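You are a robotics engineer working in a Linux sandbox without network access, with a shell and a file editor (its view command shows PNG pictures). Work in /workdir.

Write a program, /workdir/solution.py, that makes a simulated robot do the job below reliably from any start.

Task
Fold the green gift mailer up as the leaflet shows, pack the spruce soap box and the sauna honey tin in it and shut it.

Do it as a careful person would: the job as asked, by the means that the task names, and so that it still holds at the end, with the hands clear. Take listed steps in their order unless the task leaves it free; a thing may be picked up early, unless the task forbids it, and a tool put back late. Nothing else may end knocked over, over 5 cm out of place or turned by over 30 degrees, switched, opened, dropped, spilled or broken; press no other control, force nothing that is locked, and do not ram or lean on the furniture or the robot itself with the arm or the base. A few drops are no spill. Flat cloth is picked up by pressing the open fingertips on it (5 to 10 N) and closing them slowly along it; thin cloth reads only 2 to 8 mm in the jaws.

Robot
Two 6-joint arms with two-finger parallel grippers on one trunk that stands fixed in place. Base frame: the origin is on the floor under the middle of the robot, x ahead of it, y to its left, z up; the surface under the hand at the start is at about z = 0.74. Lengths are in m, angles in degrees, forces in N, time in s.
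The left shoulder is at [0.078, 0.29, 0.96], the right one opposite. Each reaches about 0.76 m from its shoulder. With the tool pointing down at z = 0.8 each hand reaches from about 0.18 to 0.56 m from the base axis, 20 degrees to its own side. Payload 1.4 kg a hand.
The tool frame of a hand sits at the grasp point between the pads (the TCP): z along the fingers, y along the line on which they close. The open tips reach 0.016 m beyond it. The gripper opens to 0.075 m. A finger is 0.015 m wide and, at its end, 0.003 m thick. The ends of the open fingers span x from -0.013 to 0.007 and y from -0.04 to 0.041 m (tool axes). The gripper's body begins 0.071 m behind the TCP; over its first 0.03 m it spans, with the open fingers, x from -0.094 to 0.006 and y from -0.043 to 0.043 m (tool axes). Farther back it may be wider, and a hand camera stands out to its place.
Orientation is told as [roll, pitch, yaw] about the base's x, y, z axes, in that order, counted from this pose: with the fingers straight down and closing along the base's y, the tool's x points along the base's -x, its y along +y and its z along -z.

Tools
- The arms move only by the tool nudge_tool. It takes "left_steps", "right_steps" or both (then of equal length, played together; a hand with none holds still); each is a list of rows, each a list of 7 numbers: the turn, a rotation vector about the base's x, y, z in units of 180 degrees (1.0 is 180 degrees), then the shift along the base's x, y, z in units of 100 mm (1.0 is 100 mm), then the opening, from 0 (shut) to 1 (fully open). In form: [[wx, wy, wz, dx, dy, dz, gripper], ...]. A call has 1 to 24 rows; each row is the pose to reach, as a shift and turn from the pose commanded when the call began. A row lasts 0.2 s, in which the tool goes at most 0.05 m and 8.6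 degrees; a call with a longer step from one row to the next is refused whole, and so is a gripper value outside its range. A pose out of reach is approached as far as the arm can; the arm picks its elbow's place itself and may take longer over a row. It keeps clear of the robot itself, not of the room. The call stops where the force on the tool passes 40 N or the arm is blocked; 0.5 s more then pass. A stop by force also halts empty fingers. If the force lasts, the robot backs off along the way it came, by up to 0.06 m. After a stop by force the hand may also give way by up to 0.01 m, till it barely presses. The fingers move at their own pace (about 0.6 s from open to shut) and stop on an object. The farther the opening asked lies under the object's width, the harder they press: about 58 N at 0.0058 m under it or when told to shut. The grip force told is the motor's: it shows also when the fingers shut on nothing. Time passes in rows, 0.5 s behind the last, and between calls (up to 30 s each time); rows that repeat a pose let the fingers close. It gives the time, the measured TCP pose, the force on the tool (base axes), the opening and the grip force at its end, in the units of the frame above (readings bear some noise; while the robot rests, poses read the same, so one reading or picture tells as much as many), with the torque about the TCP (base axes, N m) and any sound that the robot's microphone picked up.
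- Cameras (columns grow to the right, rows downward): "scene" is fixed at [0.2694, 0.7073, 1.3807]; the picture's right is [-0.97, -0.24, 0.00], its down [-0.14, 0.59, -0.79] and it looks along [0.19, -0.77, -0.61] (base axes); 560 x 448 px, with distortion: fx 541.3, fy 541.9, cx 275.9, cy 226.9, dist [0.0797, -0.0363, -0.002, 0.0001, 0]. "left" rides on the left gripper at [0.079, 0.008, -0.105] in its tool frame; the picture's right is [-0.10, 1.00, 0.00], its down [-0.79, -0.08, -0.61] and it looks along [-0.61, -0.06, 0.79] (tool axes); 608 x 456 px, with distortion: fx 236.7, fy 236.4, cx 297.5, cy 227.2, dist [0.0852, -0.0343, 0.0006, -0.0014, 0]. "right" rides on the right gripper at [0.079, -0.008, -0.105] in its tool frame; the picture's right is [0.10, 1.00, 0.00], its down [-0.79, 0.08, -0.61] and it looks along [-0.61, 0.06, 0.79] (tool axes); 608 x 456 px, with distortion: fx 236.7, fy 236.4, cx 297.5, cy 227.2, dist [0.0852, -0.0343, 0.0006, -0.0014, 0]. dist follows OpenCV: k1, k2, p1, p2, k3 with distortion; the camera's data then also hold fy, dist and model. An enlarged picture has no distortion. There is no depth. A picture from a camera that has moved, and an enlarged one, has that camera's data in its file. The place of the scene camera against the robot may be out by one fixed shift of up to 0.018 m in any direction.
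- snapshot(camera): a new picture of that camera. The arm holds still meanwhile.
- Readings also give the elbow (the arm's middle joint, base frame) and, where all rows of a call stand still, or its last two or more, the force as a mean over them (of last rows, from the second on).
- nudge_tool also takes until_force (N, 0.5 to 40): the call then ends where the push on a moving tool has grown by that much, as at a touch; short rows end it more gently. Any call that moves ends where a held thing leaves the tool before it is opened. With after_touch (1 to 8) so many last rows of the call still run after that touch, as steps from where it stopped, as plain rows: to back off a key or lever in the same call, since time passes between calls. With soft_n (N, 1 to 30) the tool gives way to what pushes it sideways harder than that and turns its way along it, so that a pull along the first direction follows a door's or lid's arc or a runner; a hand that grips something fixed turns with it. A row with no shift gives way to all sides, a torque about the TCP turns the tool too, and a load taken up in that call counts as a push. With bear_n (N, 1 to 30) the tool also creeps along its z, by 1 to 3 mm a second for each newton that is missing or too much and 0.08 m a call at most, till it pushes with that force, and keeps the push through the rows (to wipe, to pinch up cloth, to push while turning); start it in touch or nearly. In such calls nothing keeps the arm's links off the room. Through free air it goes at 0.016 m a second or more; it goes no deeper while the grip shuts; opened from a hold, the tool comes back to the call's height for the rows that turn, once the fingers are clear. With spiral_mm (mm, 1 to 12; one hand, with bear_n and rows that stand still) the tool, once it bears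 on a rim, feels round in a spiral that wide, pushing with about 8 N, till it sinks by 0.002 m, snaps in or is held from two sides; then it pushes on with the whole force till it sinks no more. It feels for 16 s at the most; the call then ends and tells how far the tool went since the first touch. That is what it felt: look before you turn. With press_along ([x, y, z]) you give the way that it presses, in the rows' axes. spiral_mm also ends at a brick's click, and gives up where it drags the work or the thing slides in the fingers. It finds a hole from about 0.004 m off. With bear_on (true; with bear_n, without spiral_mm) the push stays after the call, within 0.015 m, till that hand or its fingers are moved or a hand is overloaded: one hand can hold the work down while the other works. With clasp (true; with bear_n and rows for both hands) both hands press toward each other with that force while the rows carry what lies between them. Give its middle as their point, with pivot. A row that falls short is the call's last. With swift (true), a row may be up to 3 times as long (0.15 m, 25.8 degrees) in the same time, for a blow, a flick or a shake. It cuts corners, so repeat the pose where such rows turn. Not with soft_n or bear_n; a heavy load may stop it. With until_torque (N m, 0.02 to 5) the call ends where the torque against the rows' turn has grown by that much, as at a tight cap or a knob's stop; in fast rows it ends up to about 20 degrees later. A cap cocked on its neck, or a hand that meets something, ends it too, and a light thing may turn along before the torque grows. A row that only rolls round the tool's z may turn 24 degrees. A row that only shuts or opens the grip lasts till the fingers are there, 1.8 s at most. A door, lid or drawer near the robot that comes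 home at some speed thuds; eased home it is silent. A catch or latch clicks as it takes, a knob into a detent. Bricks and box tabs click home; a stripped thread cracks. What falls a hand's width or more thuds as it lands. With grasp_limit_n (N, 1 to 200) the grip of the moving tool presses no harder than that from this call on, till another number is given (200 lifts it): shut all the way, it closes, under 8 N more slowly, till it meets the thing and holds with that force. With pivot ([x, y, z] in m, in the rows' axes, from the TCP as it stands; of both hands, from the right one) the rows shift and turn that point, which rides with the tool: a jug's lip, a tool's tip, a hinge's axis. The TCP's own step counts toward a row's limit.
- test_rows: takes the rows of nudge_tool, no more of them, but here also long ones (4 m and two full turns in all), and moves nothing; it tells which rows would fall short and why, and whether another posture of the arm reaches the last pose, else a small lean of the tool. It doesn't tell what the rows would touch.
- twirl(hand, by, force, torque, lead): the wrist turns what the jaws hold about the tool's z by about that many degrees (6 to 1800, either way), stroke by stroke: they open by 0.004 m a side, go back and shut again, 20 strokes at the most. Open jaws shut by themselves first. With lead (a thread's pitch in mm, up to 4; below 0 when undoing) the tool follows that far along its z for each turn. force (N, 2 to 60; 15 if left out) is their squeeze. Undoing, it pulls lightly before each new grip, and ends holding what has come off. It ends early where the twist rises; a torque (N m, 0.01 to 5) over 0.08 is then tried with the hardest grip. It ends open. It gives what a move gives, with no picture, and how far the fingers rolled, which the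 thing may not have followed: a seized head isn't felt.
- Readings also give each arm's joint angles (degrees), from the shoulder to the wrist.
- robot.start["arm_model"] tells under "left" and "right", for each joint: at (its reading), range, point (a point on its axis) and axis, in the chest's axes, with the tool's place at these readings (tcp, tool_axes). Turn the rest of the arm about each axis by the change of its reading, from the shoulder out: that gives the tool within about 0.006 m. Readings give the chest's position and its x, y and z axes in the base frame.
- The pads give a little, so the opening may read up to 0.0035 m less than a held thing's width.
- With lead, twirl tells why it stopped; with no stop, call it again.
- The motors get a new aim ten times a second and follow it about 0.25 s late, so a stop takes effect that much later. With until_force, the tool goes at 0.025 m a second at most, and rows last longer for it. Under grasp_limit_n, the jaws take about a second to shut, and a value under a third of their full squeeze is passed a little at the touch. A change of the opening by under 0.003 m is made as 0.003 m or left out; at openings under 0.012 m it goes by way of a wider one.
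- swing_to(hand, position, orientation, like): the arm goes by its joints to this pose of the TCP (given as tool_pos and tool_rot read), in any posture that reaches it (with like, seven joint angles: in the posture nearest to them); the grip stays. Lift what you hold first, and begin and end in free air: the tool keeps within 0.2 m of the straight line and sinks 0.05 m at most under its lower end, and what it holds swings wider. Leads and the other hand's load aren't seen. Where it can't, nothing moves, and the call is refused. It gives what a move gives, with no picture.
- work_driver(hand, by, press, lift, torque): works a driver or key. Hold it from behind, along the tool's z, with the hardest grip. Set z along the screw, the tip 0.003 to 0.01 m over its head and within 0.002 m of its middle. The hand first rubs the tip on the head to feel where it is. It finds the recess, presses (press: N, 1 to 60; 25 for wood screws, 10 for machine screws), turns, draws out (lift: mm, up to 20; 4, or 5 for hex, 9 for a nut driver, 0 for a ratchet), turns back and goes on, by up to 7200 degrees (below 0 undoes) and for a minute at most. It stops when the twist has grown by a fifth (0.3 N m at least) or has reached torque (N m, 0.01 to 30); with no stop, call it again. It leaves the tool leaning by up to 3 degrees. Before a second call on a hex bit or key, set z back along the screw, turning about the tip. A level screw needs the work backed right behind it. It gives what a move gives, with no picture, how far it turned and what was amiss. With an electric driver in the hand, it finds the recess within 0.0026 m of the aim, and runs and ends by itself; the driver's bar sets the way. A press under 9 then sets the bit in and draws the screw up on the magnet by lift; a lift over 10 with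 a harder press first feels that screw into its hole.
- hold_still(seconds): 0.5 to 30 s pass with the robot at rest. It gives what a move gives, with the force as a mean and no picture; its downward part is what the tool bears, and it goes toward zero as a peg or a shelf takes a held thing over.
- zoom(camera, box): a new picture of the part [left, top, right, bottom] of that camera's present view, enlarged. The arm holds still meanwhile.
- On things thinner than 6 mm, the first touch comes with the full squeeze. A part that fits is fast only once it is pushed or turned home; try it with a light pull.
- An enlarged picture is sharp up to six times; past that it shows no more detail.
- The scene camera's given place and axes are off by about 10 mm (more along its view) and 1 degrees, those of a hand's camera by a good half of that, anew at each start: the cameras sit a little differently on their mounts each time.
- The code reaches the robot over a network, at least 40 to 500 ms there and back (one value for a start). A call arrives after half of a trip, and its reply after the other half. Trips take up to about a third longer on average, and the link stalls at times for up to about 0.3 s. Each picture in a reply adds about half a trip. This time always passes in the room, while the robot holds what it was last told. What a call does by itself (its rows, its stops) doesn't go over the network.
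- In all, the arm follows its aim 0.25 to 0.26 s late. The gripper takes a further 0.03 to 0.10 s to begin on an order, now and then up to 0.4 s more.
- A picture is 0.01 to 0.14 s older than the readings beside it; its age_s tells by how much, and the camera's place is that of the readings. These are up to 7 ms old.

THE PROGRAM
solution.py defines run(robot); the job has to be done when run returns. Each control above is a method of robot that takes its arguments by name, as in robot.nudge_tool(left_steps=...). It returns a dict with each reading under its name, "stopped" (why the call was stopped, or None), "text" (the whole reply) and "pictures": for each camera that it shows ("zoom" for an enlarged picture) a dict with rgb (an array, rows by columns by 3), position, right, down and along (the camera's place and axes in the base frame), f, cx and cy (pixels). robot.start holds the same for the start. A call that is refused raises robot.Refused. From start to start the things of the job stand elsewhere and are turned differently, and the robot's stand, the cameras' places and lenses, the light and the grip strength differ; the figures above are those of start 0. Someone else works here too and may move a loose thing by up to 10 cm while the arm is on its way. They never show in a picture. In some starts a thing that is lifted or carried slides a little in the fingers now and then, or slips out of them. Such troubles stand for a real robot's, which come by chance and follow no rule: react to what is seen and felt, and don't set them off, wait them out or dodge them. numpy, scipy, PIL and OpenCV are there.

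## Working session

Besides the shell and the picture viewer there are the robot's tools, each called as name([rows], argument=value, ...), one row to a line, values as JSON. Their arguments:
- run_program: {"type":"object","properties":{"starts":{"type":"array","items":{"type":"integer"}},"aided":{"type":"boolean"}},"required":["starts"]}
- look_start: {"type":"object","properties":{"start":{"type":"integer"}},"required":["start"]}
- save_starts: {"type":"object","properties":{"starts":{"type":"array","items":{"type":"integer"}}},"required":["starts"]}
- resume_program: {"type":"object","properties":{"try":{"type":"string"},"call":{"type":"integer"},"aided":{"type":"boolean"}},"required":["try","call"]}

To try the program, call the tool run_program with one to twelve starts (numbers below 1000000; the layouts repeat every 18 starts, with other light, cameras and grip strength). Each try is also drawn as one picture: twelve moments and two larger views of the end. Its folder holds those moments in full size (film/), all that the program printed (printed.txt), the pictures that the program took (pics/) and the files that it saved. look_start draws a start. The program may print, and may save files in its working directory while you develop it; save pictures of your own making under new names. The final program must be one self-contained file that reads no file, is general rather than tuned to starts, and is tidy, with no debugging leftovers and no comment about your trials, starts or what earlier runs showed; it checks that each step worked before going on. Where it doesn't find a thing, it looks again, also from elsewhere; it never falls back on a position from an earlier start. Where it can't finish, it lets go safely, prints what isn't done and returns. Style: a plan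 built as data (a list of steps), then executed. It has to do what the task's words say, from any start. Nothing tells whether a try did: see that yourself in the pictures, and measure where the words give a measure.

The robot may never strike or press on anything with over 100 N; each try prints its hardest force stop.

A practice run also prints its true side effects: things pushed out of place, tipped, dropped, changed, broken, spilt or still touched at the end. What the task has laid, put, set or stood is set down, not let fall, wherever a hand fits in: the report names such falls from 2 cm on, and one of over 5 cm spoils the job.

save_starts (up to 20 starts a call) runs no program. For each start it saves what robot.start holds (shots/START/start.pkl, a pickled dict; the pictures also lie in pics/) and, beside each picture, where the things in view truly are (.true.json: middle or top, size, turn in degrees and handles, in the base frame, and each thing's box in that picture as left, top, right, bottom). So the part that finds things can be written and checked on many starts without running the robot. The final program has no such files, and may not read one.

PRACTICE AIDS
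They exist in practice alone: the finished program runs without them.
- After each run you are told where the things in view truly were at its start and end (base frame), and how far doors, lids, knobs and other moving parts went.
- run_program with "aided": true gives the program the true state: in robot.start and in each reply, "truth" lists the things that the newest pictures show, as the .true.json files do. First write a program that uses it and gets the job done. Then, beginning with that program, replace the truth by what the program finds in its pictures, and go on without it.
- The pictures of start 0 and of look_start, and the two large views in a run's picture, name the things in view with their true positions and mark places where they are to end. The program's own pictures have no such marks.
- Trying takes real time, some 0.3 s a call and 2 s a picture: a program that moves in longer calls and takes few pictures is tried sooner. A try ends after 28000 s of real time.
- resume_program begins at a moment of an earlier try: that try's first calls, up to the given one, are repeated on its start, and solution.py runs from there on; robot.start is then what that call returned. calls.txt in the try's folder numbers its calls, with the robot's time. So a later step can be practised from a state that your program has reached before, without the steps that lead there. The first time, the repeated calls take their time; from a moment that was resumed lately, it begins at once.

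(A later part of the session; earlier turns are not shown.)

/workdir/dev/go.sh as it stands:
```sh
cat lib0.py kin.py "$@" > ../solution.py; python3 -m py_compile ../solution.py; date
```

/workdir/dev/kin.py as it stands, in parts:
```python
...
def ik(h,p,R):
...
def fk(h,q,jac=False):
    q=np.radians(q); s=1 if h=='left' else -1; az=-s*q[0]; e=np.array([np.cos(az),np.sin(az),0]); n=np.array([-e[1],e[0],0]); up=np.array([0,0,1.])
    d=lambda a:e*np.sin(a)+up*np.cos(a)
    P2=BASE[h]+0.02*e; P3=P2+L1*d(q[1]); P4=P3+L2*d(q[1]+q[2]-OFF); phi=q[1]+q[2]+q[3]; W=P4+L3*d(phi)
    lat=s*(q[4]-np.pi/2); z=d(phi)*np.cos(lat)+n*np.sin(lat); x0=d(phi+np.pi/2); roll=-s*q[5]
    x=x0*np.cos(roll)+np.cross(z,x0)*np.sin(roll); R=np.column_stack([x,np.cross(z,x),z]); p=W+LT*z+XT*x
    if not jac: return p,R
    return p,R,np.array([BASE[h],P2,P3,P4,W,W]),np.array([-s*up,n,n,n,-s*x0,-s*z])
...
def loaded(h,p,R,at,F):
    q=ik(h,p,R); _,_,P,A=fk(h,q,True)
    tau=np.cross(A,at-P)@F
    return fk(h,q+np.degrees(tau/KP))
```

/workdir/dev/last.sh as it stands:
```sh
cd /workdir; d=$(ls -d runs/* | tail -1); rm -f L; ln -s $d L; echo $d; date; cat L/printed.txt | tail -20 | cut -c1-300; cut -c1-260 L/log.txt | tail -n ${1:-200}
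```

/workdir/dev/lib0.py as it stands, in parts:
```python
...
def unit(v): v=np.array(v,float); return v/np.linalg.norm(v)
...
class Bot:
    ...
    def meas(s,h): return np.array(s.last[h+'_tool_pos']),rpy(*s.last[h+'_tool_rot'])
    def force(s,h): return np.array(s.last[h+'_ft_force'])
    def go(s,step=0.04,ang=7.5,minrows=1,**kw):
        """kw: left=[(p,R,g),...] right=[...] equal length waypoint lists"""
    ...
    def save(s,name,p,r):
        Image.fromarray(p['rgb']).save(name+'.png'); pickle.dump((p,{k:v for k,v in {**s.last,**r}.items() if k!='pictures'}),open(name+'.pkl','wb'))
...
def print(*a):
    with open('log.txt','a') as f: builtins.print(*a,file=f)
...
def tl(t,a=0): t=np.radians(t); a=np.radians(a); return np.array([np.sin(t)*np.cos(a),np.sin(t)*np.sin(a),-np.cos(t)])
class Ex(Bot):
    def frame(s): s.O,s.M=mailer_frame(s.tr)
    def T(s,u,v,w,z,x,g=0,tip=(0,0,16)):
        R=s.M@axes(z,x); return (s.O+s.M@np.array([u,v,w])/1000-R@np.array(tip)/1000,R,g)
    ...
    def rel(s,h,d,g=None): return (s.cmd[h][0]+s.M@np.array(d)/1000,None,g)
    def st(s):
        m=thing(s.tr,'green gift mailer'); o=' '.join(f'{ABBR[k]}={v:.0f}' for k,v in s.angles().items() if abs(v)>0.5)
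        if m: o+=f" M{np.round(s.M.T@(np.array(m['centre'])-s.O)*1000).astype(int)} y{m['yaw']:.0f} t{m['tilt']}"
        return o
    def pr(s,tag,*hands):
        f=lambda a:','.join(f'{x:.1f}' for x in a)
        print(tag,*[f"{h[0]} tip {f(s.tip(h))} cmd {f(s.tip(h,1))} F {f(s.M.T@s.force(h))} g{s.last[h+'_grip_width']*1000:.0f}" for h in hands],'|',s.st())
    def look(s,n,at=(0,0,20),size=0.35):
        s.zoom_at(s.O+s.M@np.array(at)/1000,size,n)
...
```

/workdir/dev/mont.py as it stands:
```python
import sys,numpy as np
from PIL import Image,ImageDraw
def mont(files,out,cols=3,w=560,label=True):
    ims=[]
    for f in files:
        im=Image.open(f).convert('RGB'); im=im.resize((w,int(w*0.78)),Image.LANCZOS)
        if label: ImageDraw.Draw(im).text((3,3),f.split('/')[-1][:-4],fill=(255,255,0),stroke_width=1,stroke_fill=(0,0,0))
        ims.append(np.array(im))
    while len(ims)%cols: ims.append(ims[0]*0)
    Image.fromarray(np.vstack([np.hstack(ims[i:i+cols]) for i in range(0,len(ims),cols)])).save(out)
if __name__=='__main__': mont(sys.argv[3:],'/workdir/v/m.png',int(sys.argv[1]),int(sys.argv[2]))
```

```bash
cd /workdir; sh dev/last.sh 5; cp L/guard.pkl dev/; python3 - <<'E'
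import pickle,re,collections
D=pickle.load(open('/workdir/dev/guard.pkl','rb'))
print(len(D))
c=collections.Counter(re.sub(r'[\d.]+(, [\d.]+)*','N',d[5]) for d in D)
for k,v in c.most_common(14): print(v,k[:330])
E
```

```text
runs/016_start13
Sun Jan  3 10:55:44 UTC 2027
1150
189 every row is in reach
182 right hand would fall short: row N (row N: the arm would meet the other arm; short by N m and N degrees; another posture of the arm reaches the last pose)
132 right hand would fall short: row N (row N: the arm would meet the robot's body; short by N m and N degrees; no clear posture reaches the last pose from here)
122 left hand would fall short: row N (row N: the arm would meet the robot's body; short by N m and N degrees; no clear posture reaches the last pose from here)
93 left hand would fall short: row N (row N: the arm would meet the other arm; short by N m and N degrees; another posture of the arm reaches the last pose)
75 right hand would fall short: row N (row N: the arm would meet the robot's body; short by N m and N degrees; another posture of the arm reaches the last pose)
38 left hand would fall short: row N (row N: the arm would meet the robot's body; short by N m and N degrees; no clear posture reaches the last pose from here; it does with the tool turned by [-N, -N] degrees about the base axes)
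36 left hand would fall short: row N (row N: the arm would meet the robot's body; short by N m and N degrees; another posture of the arm reaches the last pose)
35 left hand would fall short: row N (row N: the arm would meet the other arm; short by N m and N degrees; no clear posture reaches the last pose from here; it does with the tool turned by [N, -N] degrees about the base axes)
34 left hand would fall short: row N (row N: the arm would meet the other arm; short by N m and N degrees; no clear posture reaches the last pose from here; it does with the tool turned by [-N, -N] degrees about the base axes)
23 left hand would fall short: row N (row N: the arm would meet the other arm; short by N m and N degrees; no clear posture reaches the last pose from here; it does with the tool turned by [-N, -N, -N] degrees about the base axes)
17 left hand would fall short: row N (row N: the arm would meet the other arm; short by N m and N degrees; no clear posture reaches the last pose from here; it does with the tool turned by [-N] degrees about the base axes)
14 left hand would fall short: row N (row N: the arm would meet the other arm; short by N m and N degrees; another posture of the arm reaches the last pose)
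right hand would fall short: row N (row N: the arm would meet the other arm; short by N m and N degrees; another posture of the arm reaches the last pose)
14 left hand would fall short: row N (row N: the arm would meet the robot's body; short by N m and N degrees; no clear posture reaches the last pose from here; it does with the tool turned by [N, -N] degrees about the base axes)cut: L/log.txt: No such file or directory
```

```bash
cd /workdir/dev; cat > gfit0.py <<'E'
import pickle,re,collections,numpy as np
exec(open('lib0.py').read().split('import builtins')[0]); exec(open('kin.py').read())
D=pickle.load(open('guard.pkl','rb'))
out=[]
for kind,g,mv,fx,P,t in D:
    m=re.search(mv+r' hand would fall short: row ([\d, ]+)\(row (\d+): ([^;]+); short by ([\d.]+) m and ([\d.]+)',t)
    o='left' if mv=='right' else 'right'
    other=(o+' hand would') in t
    if m: out.append((kind,g,mv,fx,P,int(m[2]),m[3],float(m[4]),float(m[5]),other))
    else: out.append((kind,g,mv,fx,P,None,'none',0,0,other))
pickle.dump(out,open('guard2.pkl','wb'))
c=collections.Counter((o[0],o[1],o[6],o[5]==1,o[9]) for o in out)
for k,v in sorted(c.items()): print(v,k)
print('body-in-arm tests')
n=0
for kind,g,mv,fx,P,r,why,s,a,other in out:
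    if kind=='arm' and 'body' in why and r>1 and not other and n<12:
        n+=1; p,R,_=P[r-1]; print(mv,r,s,a,p,'z',R[:,2].round(2),'x',R[:,0].round(2),'fix',fx[0],ik(mv,p,R).round())
n=0
for kind,g,mv,fx,P,r,why,s,a,other in out:
    if kind=='body' and 'body' in why and r>1 and not other and n<12:
        n+=1; p,R,_=P[r-1]; q=ik(mv,p,R); print(mv,r,s,a,p,'z',R[:,2].round(2),'x',R[:,0].round(2),q.round())
E
python3 gfit0.py
```

```text
126 ('arm', 0, 'none', False, False)
14 ('arm', 0, 'none', False, True)
263 ('arm', 0, 'the arm would meet the other arm', False, False)
20 ('arm', 0, 'the arm would meet the other arm', False, True)
3 ('arm', 0, 'the arm would meet the other arm', True, False)
26 ('arm', 0, 'the arm would meet the other arm', True, True)
7 ('arm', 0, "the arm would meet the robot's body", False, False)
1 ('arm', 0, "the arm would meet the robot's body", False, True)
115 ('arm', 0, "the arm would meet the robot's body", True, False)
25 ('arm', 0, "the arm would meet the robot's body", True, True)
63 ('arm', 1, 'none', False, False)
5 ('arm', 1, 'none', False, True)
136 ('arm', 1, 'the arm would meet the other arm', False, False)
8 ('arm', 1, 'the arm would meet the other arm', False, True)
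1 ('arm', 1, 'the arm would meet the other arm', True, False)
8 ('arm', 1, 'the arm would meet the other arm', True, True)
7 ('arm', 1, "the arm would meet the robot's body", False, False)
61 ('arm', 1, "the arm would meet the robot's body", True, False)
11 ('arm', 1, "the arm would meet the robot's body", True, True)
2 ('body', 0, 'joint 4 at its end (1 is at the shoulder)', True, False)
1 ('body', 0, 'joint 6 at its end (1 is at the shoulder)', False, False)
247 ('body', 0, "the arm would meet the robot's body", False, False)
body-in-arm tests
right 10 0.011 0.0 [ 0.2864 -0.2349  0.8281] z [ 0.6  -0.13 -0.79] x [-0.76  0.22 -0.61] fix [ 0.3226 -0.0849  0.7757] [ 26. -16. 161.   4. 112.  35.]
left 23 0.004 0.0 [ 0.2989 -0.1149  0.8032] z [ 0.36 -0.54 -0.76] x [-0.93 -0.15 -0.33] fix [ 0.3375 -0.1312  0.8292] [ 55.  33. 117. -11.  89.  58.]
left 2 0.009 1.0 [0.2258 0.1424 0.8448] z [ 0.29 -0.62 -0.72] x [-0.09  0.74 -0.67] fix [ 0.3343 -0.0697  0.8178] [ 35. -29. 167.   3.  70. -35.]
left 2 0.009 0.0 [0.2761 0.2201 0.8166] z [ 0.51 -0.21 -0.83] x [-0.82  0.19 -0.55] fix [0.3281 0.0029 0.7813] [ 18. -15. 162.  -1.  88.   4.]
left 2 0.005 0.0 [0.2656 0.1996 0.8203] z [ 0.54  0.15 -0.83] x [-0.73 -0.4  -0.55] fix [ 0.3413 -0.0241  0.8133] [ 36. -11. 157.  12. 116.  57.]
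left 17 0.005 0.0 [0.2715 0.0979 0.8537] z [ 0.51 -0.42 -0.75] x [ 0.55  0.83 -0.08] fix [0.2707 0.0229 0.8052] [ 59. -10. 159.  -9. 103. -68.]
left 15 0.004 0.0 [0.315  0.0973 0.7789] z [ 0.53 -0.1  -0.84] x [-0.85 -0.04 -0.53] fix [0.2956 0.008  0.7849] [ 42.  16. 142.  -8. 106.  38.]
left 21 0.012 0.0 [ 0.3059 -0.1343  0.7751] z [ 0.54 -0.41 -0.73] x [-0.81 -0.5  -0.31] fix [ 0.2779 -0.1486  0.766 ] [ 61.  39. 116. -16. 106.  80.]
right 24 0.004 0.0 [ 0.2897 -0.167   0.7462] z [ 0.56  0.29 -0.78] x [-0.45  0.89  0.01] fix [ 0.3113 -0.1622  0.767 ] [ 16.  33. 171. -63.  83.  82.]
right 13 0.012 0.0 [ 0.2668 -0.1788  0.8034] z [ 0.47 -0.07 -0.88] x [-0.7   0.58 -0.42] fix [ 0.2703 -0.0623  0.8018] [ 34.  -6. 157.   7. 109.  67.]
right 7 0.005 0.0 [ 0.2719 -0.1299  0.8011] z [ 0.43  0.23 -0.87] x [-0.88  0.34 -0.34] fix [0.3663 0.0201 0.7675] [ 33.   0. 155.  -5.  93.  50.]
right 21 0.012 0.0 [ 0.2953 -0.125   0.8079] z [ 0.61  0.27 -0.75] x [-0.64  0.73 -0.26] fix [ 0.3027 -0.086   0.7719] [ 31.   1. 166. -29.  95.  73.]
left 19 0.011 0.0 [0.168  0.1345 0.7576] z [-0.35 -0.47 -0.81] x [-0.33 -0.75  0.57] [ 17.  31. 152.  11.  57.  77.]
left 20 0.004 0.0 [0.159  0.0632 0.776 ] z [-0.43 -0.51 -0.75] x [-0.8  -0.16  0.58] [ 35.  33. 139.  13.  48.  52.]
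left 19 0.006 0.0 [0.168  0.2865 0.7734] z [-0.41 -0.13 -0.9 ] x [-0.29 -0.92  0.26] [-14.  21. 147.  37.  89.  55.]
right 18 0.003 0.0 [ 0.177  -0.2198  0.7973] z [ 0.08 -0.43 -0.9 ] x [-0.97  0.17 -0.17] [ 45.  10. 145.  41. 111.  60.]
left 10 0.008 0.0 [0.249  0.2087 0.8272] z [ 0.06  0.72 -0.69] x [0.62 0.52 0.59] [ 57.  35. 121.  63. 116. -63.]
right 16 0.008 0.0 [ 0.195  -0.261   0.8532] z [ 0.5   0.34 -0.8 ] x [-0.41 -0.71 -0.56] [ 11. -67. 169.  43.  76. -40.]
right 16 0.009 0.0 [ 0.195  -0.2699  0.7971] z [ 0.22 -0.69 -0.69] x [-0.82 -0.52  0.25] [ 51.  28. 141.  41. 127.  23.]
right 13 0.003 0.0 [ 0.222  -0.2872  0.7904] z [-0.16  0.73 -0.66] x [-0.79 -0.5  -0.36] [-21.  28. 133.  50.  51. -74.]
right 21 0.009 0.0 [ 0.15   -0.2443  0.7673] z [-0.64  0.1  -0.76] x [-0.16  0.95  0.26] [ -1.  34. 140.  45.  85.  73.]
right 19 0.011 0.0 [ 0.168  -0.1068  0.8463] z [ 0.25  0.56 -0.79] x [-0.89 -0.18 -0.41] [ 46. -28. 165.   7.  78.  32.]
right 16 0.005 0.0 [ 0.195  -0.054   0.8182] z [ 0.01 -0.28 -0.96] x [ 0.1  -0.96  0.28] [ 69.  34. 104.  57.  96. -26.]
left 18 0.006 0.0 [0.177  0.1584 0.7525] z [-0.23 -0.73 -0.64] x [-0.46 -0.5   0.73] [ -1.  44. 150.   6.  43.  47.]
```

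```bash
cd /workdir/dev; cat > gfit.py <<'E'
import pickle,numpy as np
from scipy.optimize import least_squares
exec(open('lib0.py').read().split('import builtins')[0]); exec(open('kin.py').read())
D=pickle.load(open('guard2.pkl','rb'))
def frames(h,p,R):
    q=ik(h,p,R); _,_,P,A=fk(h,q,True); return p,R,P,A
def segd(a0,a1,b0,b1):
    d1=a1-a0; d2=b1-b0; r=a0-b0
    a=(d1*d1).sum(-1)+1e-12; e=(d2*d2).sum(-1)+1e-12; f=(d2*r).sum(-1); c=(d1*r).sum(-1); b=(d1*d2).sum(-1)
    s=np.clip((b*f-c*e)/(a*e-b*b+1e-14),0,1); t=np.clip((b*s+f)/e,0,1); s=np.clip((b*t-c)/a,0,1)
    return np.linalg.norm(r+d1*s[...,None]-d2*t[...,None],axis=-1)
# capsules in the tool frame (mm): a,b,r
C0=np.array([[-20,0,-10,-45,0,-60,25],[-44,-35,-80,-44,35,-80,35],[-75,-35,-80,-75,35,-80,20],[-10,-35,-80,-10,35,-80,20],[-44,0,-90,-44,0,-180,38],[0,0,-120,90,0,-120,18],[0,0,10,0,0,-60,12]],float)
x0=np.r_[C0.ravel(),45,45,45,20]
def stack(F): return [np.array([f[i] for f in F]) for i in range(4)]
def caps(S,x):
    p,R,P,A=S; C=x[:49].reshape(7,7)/1000
    a=p[:,None]+np.einsum('nij,kj->nki',R,C[:,:3]); b=p[:,None]+np.einsum('nij,kj->nki',R,C[:,3:6])
    a=np.concatenate([a,P[:,[4,3]],(P[:,3]-A[:,3]*x[52]/1000)[:,None]],1); b=np.concatenate([b,P[:,[3,2]],(P[:,3]+A[:,3]*x[52]/1000)[:,None]],1)
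    return a,b,np.r_[C[:,6],x[49:52]/1000]
def dist(S1,S2,x,full=False):
    a,b,r=caps(S1,x); c,d,_=caps(S2,x)
    M=segd(a[:,:,None],b[:,:,None],c[:,None],d[:,None])-r[:,None]-r[None]
    return M*1000 if full else M.min((1,2))*1000
for G in (0,1):
    Fm,Ff,N1,N2=[],[],[],[]
    for kind,g,mv,fx,P,r,why,s,a,other in D:
        if kind!='arm' or other or g!=G: continue
        o='left' if mv=='right' else 'right'
        if 'other' in why and r>1:
            d=unit(P[0][0]-P[1][0]); Fm.append(frames(mv,P[r-1][0]+d*max(0,min(s,0.01)-0.002),P[0][1])); Ff.append(frames(o,*fx))
        if why=='none':
            for i in (15,19,23): N1.append(frames(mv,*P[i][:2])); N2.append(frames(o,*fx))
    Sm,Sf,S1,S2=map(stack,(Fm,Ff,N1,N2))
    print('g',G,len(Fm),'initial',np.percentile(dist(Sm,Sf,x0),[5,25,50,75,95]).round(1))
    res=lambda x:np.r_[dist(Sm,Sf,x),np.minimum(dist(S1,S2,x),0),(x-x0)*0.15]
    x=least_squares(res,x0,loss='soft_l1',f_scale=3,max_nfev=40).x
    print(np.percentile(dist(Sm,Sf,x),[1,5,25,50,75,95,99]).round(1),np.percentile(dist(S1,S2,x),[0,1,5]).round(1))
    print(x[:49].reshape(7,7).round(),x[49:].round())
    M=dist(Sm,Sf,x,True); k=M.reshape(len(M),-1).argmin(1); import collections
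    print(collections.Counter(tuple(sorted(map(int,divmod(i,10)))) for i in k).most_common(10))
    np.save(f'guard_x{G}.npy',x)
    if G==0:
        B=[frames(mv,P[r-1][0]+np.array([max(0,min(s,.009)-.002),0,0]),P[0][1]) for kind,g,mv,fx,P,r,why,s,a,other in D if kind=='body' and 'body' in why and r>1 and not other]
        a,b,r=caps(stack(B),x); t=np.linspace(0,1,9)[:,None,None,None]; Q=a+(b-a)*t
        def bd(y):
            lo=np.array([-1,-1,y[1]/1000]); hi=np.array([y[0]/1000,1,y[2]/1000])
            return (np.linalg.norm(np.maximum(np.maximum(lo-Q,Q-hi),0),axis=-1)-r).min((0,2))*1000
        y=least_squares(bd,[130,800,900.],loss='soft_l1',f_scale=3).x; print('platform',y,np.percentile(bd(y),[1,5,25,50,75,95,99]).round(1))
E
python3 gfit.py
```

```text
g 0 263 initial [-48.1 -31.  -18.1   3.   24.6]
[-34.5 -17.5  -3.2   0.7   5.3  20.4  28.5] [-57.8 -34.   -3.4]
[[ -73.   13.  110.  -35.   -2.  -58.    1.]
 [ -72. -211.  -92.  -86.  169. -107.  -58.]
 [-189. -106. -129. -140.  115.  -85.  -56.]
 [   6.  -41.  -90.  -14.   26.  -83.    2.]
 [ -42.    1.  -90.  -43.    1. -180.   32.]
 [  16.   56. -135.  162.  -21.  -98.  -31.]
 [   7.    3.   45.    5.    2.  -60.    1.]] [63. 22. 23. 55.]
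[((7, 7), 70), ((7, 9), 53), ((2, 7), 40), ((5, 7), 39), ((1, 7), 16), ((3, 7), 8), ((6, 6), 7), ((0, 0), 7), ((0, 6), 4), ((4, 7), 4)]
platform [ 361.5258 -391.7553  793.3542] [-17.8  -3.4  -1.   -1.   -1.    0.   15.7]
g 1 136 initial [-47.4 -31.2 -19.   -4.7  26.4]
[-31.  -14.2  -3.7   0.5   5.2  21.4  42.6] [-25.2 -19.7  -1.8]
[[ -97.   70.  -23.  -42.    1.  -65.  -25.]
 [ -74. -106.  -40.  -51.  139. -169.  -86.]
 [-108.  -86.  -85.  -92.   63.  -72.  -26.]
 [  -4.  -47.  -74.  -15.   63. -155.  -15.]
 [ -42.    1.  -92.  -60.   -6. -180.   32.]
 [  -7.   11. -188.  137.    2.  -88.  -22.]
 [  -1.   -1.    9.   -6.    3.  -60.  -83.]] [65. 32. 45. 29.]
[((7, 7), 57), ((7, 9), 24), ((2, 7), 18), ((5, 7), 14), ((0, 4), 7), ((2, 4), 5), ((9, 9), 3), ((4, 5), 2), ((7, 8), 2), ((0, 7), 2)]
```

```bash
cd /workdir/dev; cat > gfit1.py <<'E'
exec(open('gfit.py').read().split('# capsules')[0])
import itertools,collections
def segs(f):
    p,R,P,A=f; W=P[4]; z=R[:,2]
    return {'fin':(p-z*.07,p),'cyl':(W+z*.03,W+z*.095),'W':(W,W),'L3':(P[3],W),'P4':(P[3],P[3]),'fore':(P[2],P[3]),'cam':(p+R@[.079,0,-.105],)*2,'WT':(W,p),'body':(p+R@[-.044,0,-.08],)*2}
Bd,Ok=[],[]
for kind,g,mv,fx,P,r,why,s,a,other in D:
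    if kind!='arm' or other: continue
    o='left' if mv=='right' else 'right'
    try:
        F=segs(frames(o,*fx))
        if 'other' in why and r>1:
            d=unit(P[0][0]-P[1][0]); Bd.append((F,segs(frames(mv,P[r-1][0]+d*max(0,min(s,0.01)-0.002),P[0][1])),g,s,a)); Ok+= [(F,segs(frames(mv,*P[i][:2]))) for i in range(r-1)]
        if why=='none': Ok+=[(F,segs(frames(mv,*P[i][:2]))) for i in range(24)]
    except Exception as e: print(e)
print(np.percentile([b[3] for b in Bd],[0,5,25,50,75,95,100]),np.percentile([b[4] for b in Bd],[50,90,100]))
K=list(Bd[0][0])
def dd(L,a,b):
    A=np.array([l[0][a] for l in L]); B=np.array([l[1][b] for l in L]); A2=np.array([l[1][a] for l in L]); B2=np.array([l[0][b] for l in L])
    return np.minimum(segd(A[:,0],A[:,1],B[:,0],B[:,1]),segd(A2[:,0],A2[:,1],B2[:,0],B2[:,1]))*1000
for a,b in itertools.combinations_with_replacement(K,2):
    print(a,b,'ok',np.percentile(dd(Ok,a,b),[0,.3,1]).round(),'bd',np.percentile(dd(Bd,a,b),[0,10,25,50,75,90]).round())
E
python3 gfit1.py
```

```text
[0.003 0.004 0.006 0.009 0.011 0.013 0.014] [0. 0. 0.]
fin fin ok [ 1. 12. 19.] bd [ 11.  33.  56.  96. 134. 170.]
fin cyl ok [16. 36. 46.] bd [ 19.  58.  71.  91. 116. 144.]
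fin W ok [ 71.  92. 110.] bd [ 85. 115. 131. 145. 158. 174.]
fin L3 ok [ 71.  92. 110.] bd [ 85. 115. 131. 145. 158. 174.]
fin P4 ok [126. 148. 165.] bd [124. 173. 186. 199. 213. 224.]
fin fore ok [126. 148. 165.] bd [124. 173. 185. 199. 213. 224.]
fin cam ok [ 7. 29. 39.] bd [ 14.  67.  94. 132. 176. 231.]
fin WT ok [ 2. 11. 18.] bd [ 11.  31.  54.  92. 125. 155.]
fin body ok [20. 40. 53.] bd [ 23.  62.  75.  94. 120. 145.]
cyl cyl ok [18. 47. 61.] bd [ 29.  71.  87. 107. 125. 144.]
cyl W ok [ 61.  93. 107.] bd [ 77. 108. 117. 127. 140. 163.]
cyl L3 ok [ 61.  93. 107.] bd [ 77. 108. 117. 127. 139. 160.]
cyl P4 ok [ 88. 124. 142.] bd [109. 142. 150. 160. 172. 194.]
cyl fore ok [ 88. 124. 140.] bd [109. 140. 148. 159. 171. 193.]
cyl cam ok [ 4. 21. 33.] bd [ 16.  41.  74. 116. 160. 201.]
cyl WT ok [17. 37. 48.] bd [ 19.  57.  72.  93. 115. 133.]
cyl body ok [23. 48. 63.] bd [ 30.  71.  89. 108. 127. 149.]
W W ok [ 80. 106. 125.] bd [ 84. 125. 131. 141. 157. 184.]
W L3 ok [ 68. 103. 122.] bd [ 84. 124. 130. 138. 151. 180.]
W P4 ok [ 75. 115. 137.] bd [102. 139. 145. 154. 170. 194.]
W fore ok [ 75. 113. 131.] bd [102. 135. 144. 153. 168. 193.]
W cam ok [36. 58. 70.] bd [ 38.  71.  92. 144. 195. 230.]
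W WT ok [ 59.  91. 109.] bd [ 81. 112. 121. 129. 142. 160.]
W body ok [ 71.  98. 110.] bd [ 86. 111. 120. 133. 148. 169.]
L3 L3 ok [ 68. 102. 120.] bd [ 84. 123. 129. 137. 150. 180.]
L3 P4 ok [ 72. 109. 127.] bd [ 91. 131. 142. 151. 168. 193.]
L3 fore ok [ 62.  86. 110.] bd [ 69. 125. 139. 150. 165. 188.]
L3 cam ok [36. 57. 70.] bd [ 38.  71.  92. 144. 195. 230.]
L3 WT ok [ 59.  91. 108.] bd [ 81. 111. 120. 129. 142. 158.]
L3 body ok [ 71.  98. 110.] bd [ 86. 111. 120. 133. 148. 169.]
P4 P4 ok [ 90. 115. 133.] bd [ 91. 135. 150. 165. 183. 209.]
P4 fore ok [ 62.  87. 113.] bd [ 69. 130. 144. 162. 178. 203.]
P4 cam ok [ 67.  99. 112.] bd [ 66. 130. 148. 191. 239. 271.]
P4 WT ok [ 75. 115. 137.] bd [102. 139. 145. 154. 168. 192.]
P4 body ok [118. 142. 154.] bd [113. 158. 170. 182. 196. 211.]
fore fore ok [ 62.  87. 113.] bd [ 69. 130. 144. 162. 178. 203.]
fore cam ok [ 67.  99. 112.] bd [ 66. 130. 148. 191. 238. 271.]
fore WT ok [ 75. 113. 130.] bd [102. 135. 144. 153. 166. 191.]
fore body ok [118. 142. 154.] bd [113. 158. 170. 181. 196. 211.]
cam cam ok [ 9. 26. 44.] bd [ 20.  94. 143. 189. 248. 312.]
cam WT ok [ 3. 22. 35.] bd [  6.  45.  73. 115. 162. 210.]
cam body ok [ 5. 25. 37.] bd [ 20.  51.  86. 122. 166. 207.]
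WT WT ok [ 1. 12. 18.] bd [  9.  31.  57.  94. 124. 139.]
WT body ok [23. 43. 54.] bd [ 25.  63.  77.  97. 117. 136.]
body body ok [26. 54. 68.] bd [ 33.  75.  92. 113. 133. 155.]
```

```bash
cd /workdir/dev; cat > gfit2.py <<'E'
exec(open('gfit.py').read().split('# capsules')[0])
import collections
def links(h,p,R):
    _,_,P,A=frames(h,p,R); s=1 if h=='left' else -1; n=A[1]
    d3=unit(P[3]-P[2]); d4=unit(P[4]-P[3]); x0=-s*A[4]; z=R[:,2]
    F=[(P[3],np.cross(n,d3),s*n,d3),(P[4],x0,s*n,d4),(P[4],x0,s*np.cross(z,x0),z),(p,R[:,0],s*R[:,1],z)]
    return np.array(F)
Bd,Ok,Wd=[],[],[]
for kind,g,mv,fx,P,r,why,s,a,other in D:
    if kind!='arm' or other: continue
    o='left' if mv=='right' else 'right'; F=links(o,*fx)
    if 'other' in why and r>1:
        d=unit(P[0][0]-P[1][0]); Bd.append((F,links(mv,P[r-1][0]+d*max(0,s-0.004),P[0][1])))
    if why=='none':
        Ok+=[(F,links(mv,*P[i][:2])) for i in (14,19,23)]; Wd.append((mv,np.linalg.norm(Ok[-1][0][1,0]-Ok[-1][1][1,0])))
Bd,Ok=np.array(Bd),np.array(Ok)
print(sorted([(round(w*1000),m) for m,w in Wd])[:12])
LK=[0,1,1,1,2,2,3]
x0=np.array([[0,0,-150,0,0,-20,40],[0,-20,-74,0,20,-74,50],[-20,0,0,20,0,0,50],[30,0,-40,30,0,0,40],[-20,0,0,20,0,0,50],[0,0,0,0,0,50,40],[-44,0,-150,-44,0,-100,10]],float).ravel()
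def caps(F,x):
    C=x.reshape(-1,7)/1000; F=F[:,LK]
    return F[:,:,0]+np.einsum('nkij,ki->nkj',F[:,:,1:],C[:,:3]),F[:,:,0]+np.einsum('nkij,ki->nkj',F[:,:,1:],C[:,3:6]),C[:,6]
def dist(S,x,full=False):
    a,b,r=caps(S[:,0],x); c,d,_=caps(S[:,1],x)
    M=(segd(a[:,:,None],b[:,:,None],c[:,None],d[:,None])-r[:,None]-r[None])*1000
    return M if full else M.min((1,2))
best=None
rng=np.random.default_rng(0)
for k in range(4):
    xs=x0+rng.normal(0,8*(k>0),len(x0))
    r=least_squares(lambda x:np.r_[dist(Bd,x),np.minimum(dist(Ok,x),0),(x-x0)*0.05],xs,loss='cauchy',f_scale=4,max_nfev=60)
    print(r.cost)
    if best is None or r.cost<best.cost: best=r
x=best.x
print(np.percentile(dist(Bd,x),[1,5,10,25,50,75,90,95,99]).round(1),np.percentile(dist(Ok,x),[0,1,5]).round(1)); print(x.reshape(-1,7).round())
M=dist(Bd,x,True); k=M.reshape(len(M),-1).argmin(1)
print(collections.Counter(tuple(sorted(map(int,divmod(i,7)))) for i in k).most_common(10))
np.save('guard_x.npy',x)
E
python3 gfit2.py
```

```text
[(88, np.str_('left')), (90, np.str_('left')), (109, np.str_('right')), (113, np.str_('left')), (114, np.str_('left')), (118, np.str_('left')), (120, np.str_('left')), (121, np.str_('left')), (129, np.str_('right')), (131, np.str_('left')), (132, np.str_('left')), (132, np.str_('left'))]
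4707.883143317029
3455.01454063093
4348.923588349569
2689.406577959996
[-17.8  -6.9  -4.3  -1.9   0.3   3.1  10.2  17.2  32.9] [-36.5 -10.7   4.9]
[[  16.  -82. -254.  -29.   21.  -49.   19.]
 [   1.    2.  -50.    8.   -7.  -74.   47.]
 [ -57.    5.   11.   -4.    9.  -31.   35.]
 [  29.  -10.  -23.   14.    6.   -5.   12.]
 [ -72.  -16.   -1.   -0.   10.  -37.   22.]
 [   7.  -10.  -10.  -11.  -12.   54.   23.]
 [ -55.   -5. -138.  105.    8. -118.    1.]]
[((2, 4), 71), ((1, 4), 67), ((4, 4), 48), ((4, 5), 39), ((2, 5), 38), ((5, 6), 34), ((1, 2), 28), ((2, 6), 27), ((4, 6), 18), ((0, 1), 7)]
```

```bash
cd /workdir/dev; cat > lib1.py <<'E'
def ori(h,M,z,y,at,prefer=None):
    """tool axes with z and closing axis y (mailer frame); the sign of y is chosen for joint margin"""
    z=unit(z); y=np.array(y,float); y=unit(y-z*(y@z)); c=[]
    for s in (1,-1):
        R=M@np.column_stack([np.cross(s*y,z),s*y,z]); q=ik(h,at,R)
        c.append((999 if q is None else abs(q[5]),s,R))
    return min(c,key=lambda t:t[0])[1]
def Rzy(z,y):
    z=unit(z); y=np.array(y,float); y=unit(y-z*(y@z)); return np.column_stack([np.cross(y,z),y,z])
UP=np.array([0,0,1.])
class Ey(Ex):
    def W(s,P): return s.O+s.M@np.array(P,float)/1000
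    def pose(s,h,P,R,g,tp=(0,0,16),F=None):
        """point tp (tool, mm) at P (mailer, mm), R in the mailer frame, g in mm"""
        R=s.M@R; p=s.W(P)-R@np.array(tp)/1000
        if F is not None: p,R=loaded(h,p,R,s.W(P),s.M@np.array(F,float))
        return p,R,g/75
    def hover(s,h,P,R,g,tp=(0,0,16),hi=120):
        cur=s.cmd[h]; t=s.pose(h,P,R,g,tp); top=0.74+hi/1000+0.016
        a=cur[0].copy(); a[2]=max(a[2],top); b=t[0].copy(); b[2]=max(b[2],top)
        s.go(**{h:[(a,None,None),(b,t[1],t[2]),t]})
    def settle(s,h,P,R,g,tp):
        t=s.pose(h,P,R,g,tp); s.go(**{h:t},minrows=2)
        e=t[0]-s.meas(h)[0]; return s.M.T@e*1000
    def hold(s,h,P,R,F=22,g=0,hi=120):
        s.hover(h,np.array(P)+[0,0,15],R,g,hi=hi)
        s.go(**{h:s.pose(h,P,R,g,F=(0,0,-F))},step=0.008); s.pr('hold',h)
    def lift(s,h,H,n,L,load=10,g=40,to=72,tilt=10,sg=None,hi=100):
        """friction lift; H hinge point, n toward the hinge, L flap length"""
        H=np.array(H,float); n=np.array(n,float); E=H-n*L
        zf=lambda t:n*np.sin(np.radians(t))-UP*np.cos(np.radians(t))
        sg=sg or ori(h,s.M,zf(tilt),n,s.W(E)); Rf=lambda t:Rzy(zf(t),sg*n); tp=(0,-sg*g/2,16)
        s.hover(h,E-n*12+UP*12,Rf(tilt),g,tp,hi)
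        s.go(**{h:s.pose(h,E-n*12-UP*3,Rf(tilt),g,tp)},step=0.005)
        z0=s.tip(h,tp=tp)[2]; s.prt('table',h,tp)
        s.go(**{h:s.pose(h,E+UP*(z0+0.3),Rf(tilt),g,tp,F=n*load)},step=0.008); s.prt('push',h,tp)
        for A in np.array_split(np.arange(6,to+1,6),3):
            s.go(**{h:[s.pose(h,H+(-n*np.cos(a)+UP*np.sin(a))*L+UP*z0,Rf(tilt),g,tp,F=load*np.cos(a)*(n-UP*0.5*np.tan(a))) for a in np.radians(A)]}); s.prt(f'arc{A[-1]}',h,tp)
        return H+UP*z0,n,Rf,g,tp
    def tip(s,h,cmd=False,tp=(0,0,16)): return Ex.tip(s,h,cmd,tp)
    def prt(s,tag,h,tp):
        f=lambda a:','.join(f'{x:.1f}' for x in a)
        print(tag,f"{h[0]} tip {f(s.tip(h,0,tp))} cmd {f(s.tip(h,1,tp))} F {f(s.M.T@s.force(h))} g{s.last[h+'_grip_width']*1000:.1f}/{s.last[h+'_grip_force']}",'|',s.st())
    def arc(s,h,c,pts,tilt,tag,**kw):
        H,n,Rf,g,tp=c
        s.go(**{h:[s.pose(h,H+(-n*np.cos(np.radians(a))+UP*np.sin(np.radians(a)))*r,Rf(tilt),g,tp) for a,r in pts]},**kw); s.prt(tag,h,tp)
E
cat > e4.py <<'E'
def run(robot):
    b=Ey(robot); b.frame()
    b.go(left=(np.array([.30,.2,.95]),None,None))
    z=tl(25,140); Rh=Rzy(z,[1,0,0]); Rh=Rzy(z,np.array([1,0,0])*ori('right',b.M,z,[1,0,0],b.W([40,20,0])))
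    b.hold('right',[42,25,3],Rh,25)
    b.look('a0',(-40,0,20),0.4)
    c=b.lift('left',[-54,35,0],[1,0,0],60,load=12)
    b.look('a1',(-40,0,20),0.4)
    b.arc('left',c,[(78,50),(85,38)],10,'slide')
    b.arc('left',c,[(a,38) for a in range(95,136,10)],12,'135')
    b.arc('left',c,[(a,38) for a in range(145,176,10)],15,'175')
    b.look('a2',(-40,0,20),0.4)
    b.arc('left',c,[(182,38)],15,'182')
    b.arc('left',c,[(a,38) for a in range(170,59,-10)],12,'back')
    b.go(left=b.rel('left',[0,0,50])); b.pr('free','left','right'); b.look('a3',(-40,0,20),0.4)
    # reverse bending with the closed fingers from inside
    H,n,Rf,g,tp=c; c2=(H,n,Rf,0,(0,0,16))
    for amin in (60,30,5):
        b.go(left=[b.pose('left',[-60,45,95],Rf(5),0),b.pose('left',[-32,45,90],Rf(5),0),b.pose('left',[-32,45,40],Rf(5),0)])
        c2=(H+[0,10,0],n,Rf,0,(0,0,16))
        b.arc('left',c2,[(a,45) for a in np.arange(110,amin+4,-5)],5,f'rev{amin}')
        b.arc('left',c2,[(a,45) for a in np.arange(amin+10,115,10)],5,'ret'); b.go(left=b.rel('left',[0,0,50]))
    b.look('a4',(-40,0,20),0.4)
E
sh go.sh lib1.py e4.py
```

```text
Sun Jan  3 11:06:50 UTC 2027
```

run_program(starts=[13], aided=true)

```text
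start 13: the program ran to its end; ended at 50 s after 32 calls; force stops 0; side effects: gift box is still touched; picture: runs/017_start13/film.png
truly, at the start (base frame, m): green gift mailer middle [0.351, -0.133, 0.741], turned -106.0 degrees; spruce soap box middle [0.27, 0.183, 0.753], turned -91.0 degrees; green gift mailer inside top [0.355, -0.134, 0.743], turned -106.0 degrees; sauna honey tin middle [0.363, 0.175, 0.753], turned -101.0 degrees; green gift mailer front wall middle [0.27, -0.11, 0.741], turned to 0.0 degrees (shut 90.0, open 0.0); green gift mailer left front ear middle [0.3, -0.006, 0.741], turned to -0.0 degrees (shut 90.0, open 0.0); green gift mailer left outer wall middle [0.383, -0.018, 0.741], turned to -0.0 degrees (shut 90.0, open 0.0); green gift mailer back wall middle [0.432, -0.156, 0.741], turned to -0.0 degrees (shut 90.0, open 0.0); green gift mailer right front ear middle [0.241, -0.215, 0.741], turned to -0.0 degrees (shut 90.0, open 0.0); green gift mailer right outer wall middle [0.318, -0.247, 0.741], turned to -0.0 degrees (shut 90.0, open 0.0); green gift mailer left wall top middle [0.392, 0.014, 0.741], turned to 0.0 degrees (shut 90.0, open 0.0); green gift mailer left back ear middle [0.46, -0.051, 0.741], turned to 0.0 degrees (shut 90.0, open 0.0); small order tray middle [0.315, 0.179, 0.745], turned -95.0 degrees; green gift mailer right wall top middle [0.309, -0.28, 0.741], turned to 0.0 degrees (shut 90.0, open 0.0); green gift mailer right back ear middle [0.401, -0.26, 0.741], turned to 0.0 degrees (shut 90.0, open 0.0); green gift mailer left inner wall middle [0.401, 0.046, 0.741], turned to 0.0 degrees (shut 90.0, open 0.0)
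truly, at the end (base frame, m): green gift mailer middle [0.351, -0.133, 0.741], turned -106.0 degrees; spruce soap box middle [0.27, 0.183, 0.753], turned -91.0 degrees; green gift mailer inside top [0.354, -0.134, 0.743], turned -106.0 degrees; sauna honey tin middle [0.363, 0.175, 0.753], turned -101.0 degrees; green gift mailer back wall middle [0.432, -0.156, 0.741], turned to 0.0 degrees (shut 90.0, open 0.0); green gift mailer left front ear middle [0.3, -0.006, 0.742], turned to -0.0 degrees (shut 90.0, open 0.0); green gift mailer front wall middle [0.269, -0.11, 0.742], turned to 1.0 degrees (shut 90.0, open 0.0); green gift mailer left back ear middle [0.46, -0.051, 0.741], turned to 0.0 degrees (shut 90.0, open 0.0); green gift mailer left outer wall middle [0.383, -0.018, 0.742], turned to 0.0 degrees (shut 90.0, open 0.0); green gift mailer lid middle [0.512, -0.178, 0.741], turned to -0.0 degrees (shut 90.0, open 0.0); green gift mailer right back ear middle [0.401, -0.26, 0.741], turned to 0.0 degrees (shut 90.0, open 0.0); green gift mailer left wall top middle [0.392, 0.014, 0.742], turned to -0.0 degrees (shut 90.0, open 0.0); green gift mailer right outer wall middle [0.318, -0.247, 0.742], turned to 0.0 degrees (shut 90.0, open 0.0); green gift mailer left lid wing middle [0.539, -0.083, 0.741], turned to 0.0 degrees (shut 90.0, open 0.0); green gift mailer left inner wall middle [0.401, 0.046, 0.742], turned to -0.0 degrees (shut 90.0, open 0.0); green gift mailer right lid wing middle [0.485, -0.274, 0.741], turned to -0.0 degrees (shut 90.0, open 0.0)
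truly, parts that move: green gift mailer front wall turns from 90 (shut) to 0 (open) degrees: 0 at the start, 0 to 1.1 on the way, 1 at the end; green gift mailer left front ear turns from 90 (shut) to 0 (open) degrees: -0 at the start, -0 to -0 on the way, -0 at the end; green gift mailer left outer wall turns from 90 (shut) to 0 (open) degrees: -0 at the start, -0 to -0 on the way, 0 at the end; green gift mailer back wall turns from 90 (shut) to 0 (open) degrees: -0 at the start, -0 to -0 on the way, 0 at the end; green gift mailer right front ear turns from 90 (shut) to 0 (open) degrees: -0 at the start, -0 to -0 on the way, -0 at the end; green gift mailer right outer wall turns from 90 (shut) to 0 (open) degrees: -0 at the start, -0 to -0 on the way, 0 at the end; green gift mailer left wall top turns from 90 (shut) to 0 (open) degrees: 0 at the start, 0 to 0 on the way, -0 at the end; green gift mailer left back ear turns from 90 (shut) to 0 (open) degrees: 0 at the start, 0 to 0 on the way, 0 at the end
```

```bash
cd /workdir; sh dev/last.sh; python3 dev/mont.py 3 500 L/a?.png
```

```text
runs/017_start13
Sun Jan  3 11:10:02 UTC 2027
hold r tip 42.0,15.3,0.7 cmd 49.2,10.7,-15.4 F 1.1,0.0,27.5 g0 |  M[0 0 1] y-106 t0
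table l tip -128.7,35.8,5.3 cmd -126.0,35.0,-3.0 F -4.3,0.8,16.5 g39.1/0.1 |  M[0 0 1] y-106 t0
push l tip -106.7,39.9,10.0 cmd -78.3,39.7,16.5 F -10.6,1.8,-1.0 g39.8/4.3 | F=1 M[0 0 1] y-106 t0
arc24 l tip -78.5,38.0,34.3 cmd -78.1,39.7,37.1 F -1.1,-0.1,-2.2 g39.1/0.0 | F=1 M[0 0 1] y-106 t0
arc48 l tip -72.7,38.4,50.7 cmd -73.6,38.5,52.4 F -1.3,0.9,-1.4 g39.1/0.1 | F=1 M[0 0 1] y-106 t0
arc72 l tip -64.3,35.6,61.0 cmd -65.7,36.4,59.8 F -4.1,3.3,0.1 g39.1/0.1 | F=1 M[0 0 1] y-106 t0
slide l tip -56.7,37.5,45.0 cmd -57.3,35.0,43.2 F -3.4,3.5,0.4 g39.1/0.1 | F=1 M[0 0 1] y-106 t0
135 l tip -28.8,32.7,33.6 cmd -27.1,35.0,32.2 F -4.1,4.2,1.1 g39.1/0.0 | F=1 M[0 0 1] y-106 t0
175 l tip -19.7,33.8,11.0 cmd -16.1,35.0,8.6 F -4.0,3.0,1.1 g39.1/0.2 | F=1 M[0 0 1] y-106 t0
182 l tip -19.8,34.3,9.4 cmd -16.0,35.0,4.0 F -5.4,2.4,7.5 g39.1/0.1 | F=1 M[0 0 1] y-106 t0
back l tip -75.7,37.2,35.9 cmd -73.0,35.0,38.2 F 3.2,-4.3,-1.9 g39.1/0.0 | F=1 M[0 0 1] y-106 t0
free l tip -52.1,32.0,88.4 cmd -53.4,35.0,92.4 F 1.4,0.7,-1.9 g39 r tip 41.2,16.4,0.5 cmd 49.2,10.7,-15.4 F 1.9,1.5,26.8 g0 | F=1 M[0 0 1] y-106 t0
   ! left  row 1 (row 1: the arm would meet the other arm; short by 0.011 m and 7.0 degrees)
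   ! left  row 1 (row 1: the arm would meet the other arm; short by 0.024 m and 3.0 degrees)
rev60 l tip -55.0,34.7,88.7 cmd -55.0,34.7,88.7 F 3.6,-2.8,-1.2 g0.0/44.2 | F=1 M[0 0 1] y-106 t0
ret l tip -36.8,45.4,53.9 cmd -38.6,45.0,47.6 F -3.6,2.8,-0.1 g0.0/44.7 | F=1 M[0 0 1] y-106 t0
   ! left  row 1 (row 1: the arm would meet the other arm; short by 0.013 m and 0.0 degrees)
   ! left  row 1 (row 1: the arm would meet the other arm; short by 0.019 m and 1.0 degrees)
rev30 l tip -91.8,48.2,32.1 cmd -90.9,45.0,31.1 F 3.6,-3.5,-0.8 g0.0/44.4 | F=1 M[0 0 1] y-106 t0
ret l tip -37.7,44.2,52.7 cmd -38.6,45.0,47.6 F -3.4,3.7,0.6 g0.0/44.2 | F=1 M[0 0 1] y-106 t0
   ! left  row 1 (row 1: the arm would meet the other arm; short by 0.013 m and 0.0 degrees)
   ! left  row 1 (row 1: the arm would meet the other arm; short by 0.02 m and 0.0 degrees)
rev5 l tip -97.3,44.8,19.8 cmd -98.3,45.0,13.1 F 1.0,1.0,2.0 g0.0/44.4 | F=1 M[0 0 1] y-106 t0
ret l tip -41.6,42.1,54.4 cmd -42.4,45.0,48.8 F -4.7,3.3,-0.4 g0.0/44.1 | F=1 M[0 0 1] y-106 t0
   ! left  row 1 (row 1: the arm would meet the other arm; short by 0.013 m and 0.0 degrees)
```

View /workdir/v/m.png

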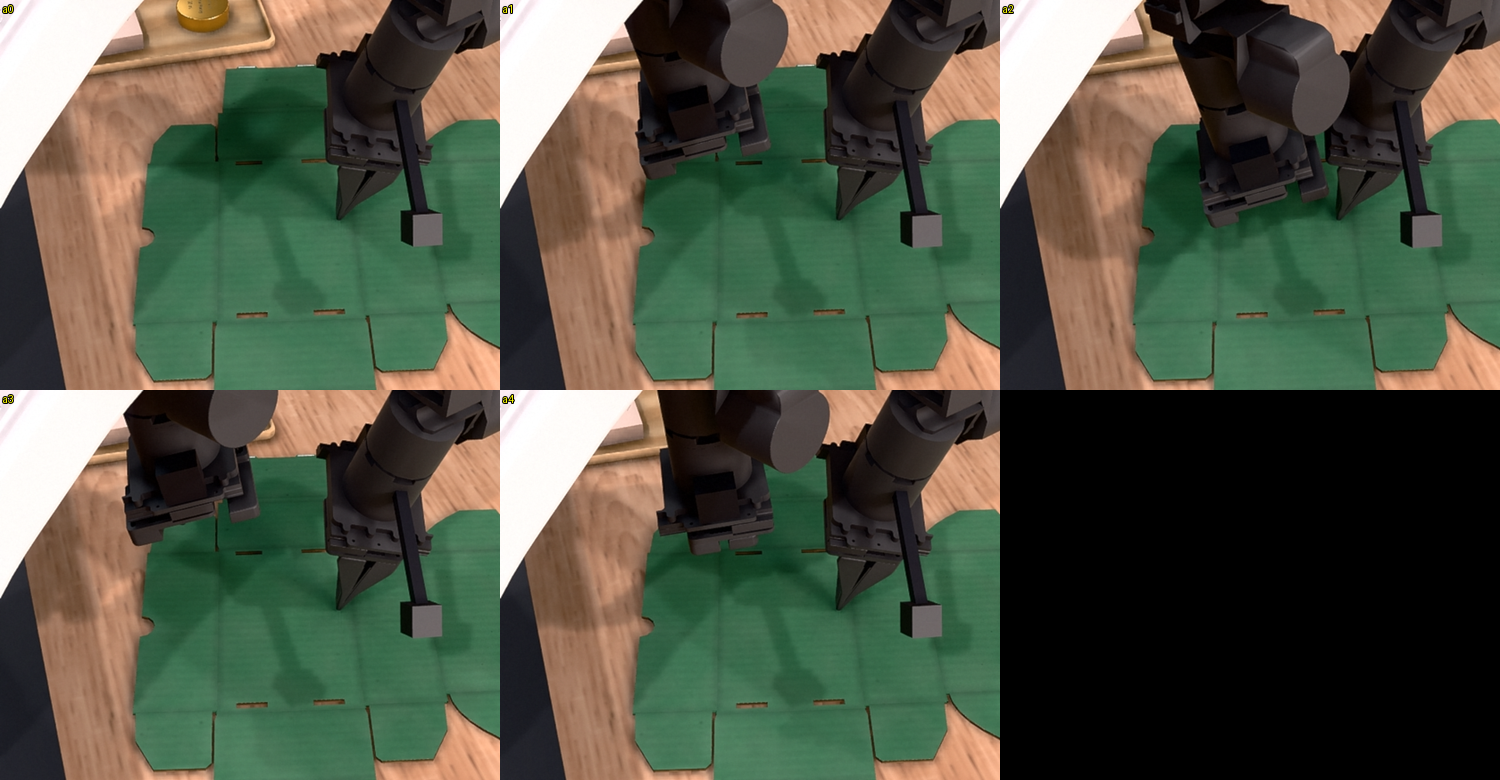

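```bash
cd /workdir/dev; python3 - <<'E'
s=open('lib1.py').read()
a=s.index("        s.hover(h,E-n*12"); b=s.index("        return H+UP*z0")
s=s[:a]+'''        s.hover(h,E-n*10+UP*14,Rf(tilt),g,tp,hi)
        z=4.
        for k in range(6):
            s.go(**{h:s.pose(h,E-n*10+UP*z,Rf(tilt),g,tp)},step=0.005); fz=s.force(h)[2]; s.prt('table',h,tp)
            if fz>5: break
            z-=3
        z0=s.tip(h,tp=tp)[2]; z=z0-2
        for f in (3,6,9,12,15,18):
            s.go(**{h:s.pose(h,E+UP*z,Rf(tilt),g,tp,F=n*f)},step=0.008); s.prt(f'push{f}',h,tp)
            z-=np.clip((5-s.force(h)[2])/3,-2,2)+max(0,s.tip(h,tp=tp)[2]-z0-.5)
            if f>=load: break
        for A in ([2],[4],[6,8],[12,16,20],np.arange(26,48,6),np.arange(50,to+1,5.5)):
            s.go(**{h:[s.pose(h,H+(-n*np.cos(a)+UP*np.sin(a))*L+UP*z,Rf(tilt),g,tp,F=load*np.cos(a)*(n-UP*0.5*np.tan(a))) for a in np.radians(A)]}); s.prt(f'arc{A[-1]}',h,tp)
'''+s[b:]
open('lib1.py','w').write(s)
s=open('e4.py').read()
s=s[:s.index("    # reverse")]
s=s.replace("b.hold('right',[42,25,3],Rh,25)","b.hold('right',[44,15,3],Rh,25)").replace("tl(25,140)","tl(30,140)").replace("load=12","load=15").replace("    b.look('a0',(-40,0,20),0.4)\n","")
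open('e4.py','w').write(s)
E
sh go.sh lib1.py e4.py
```

```text
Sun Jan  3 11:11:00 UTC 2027
```

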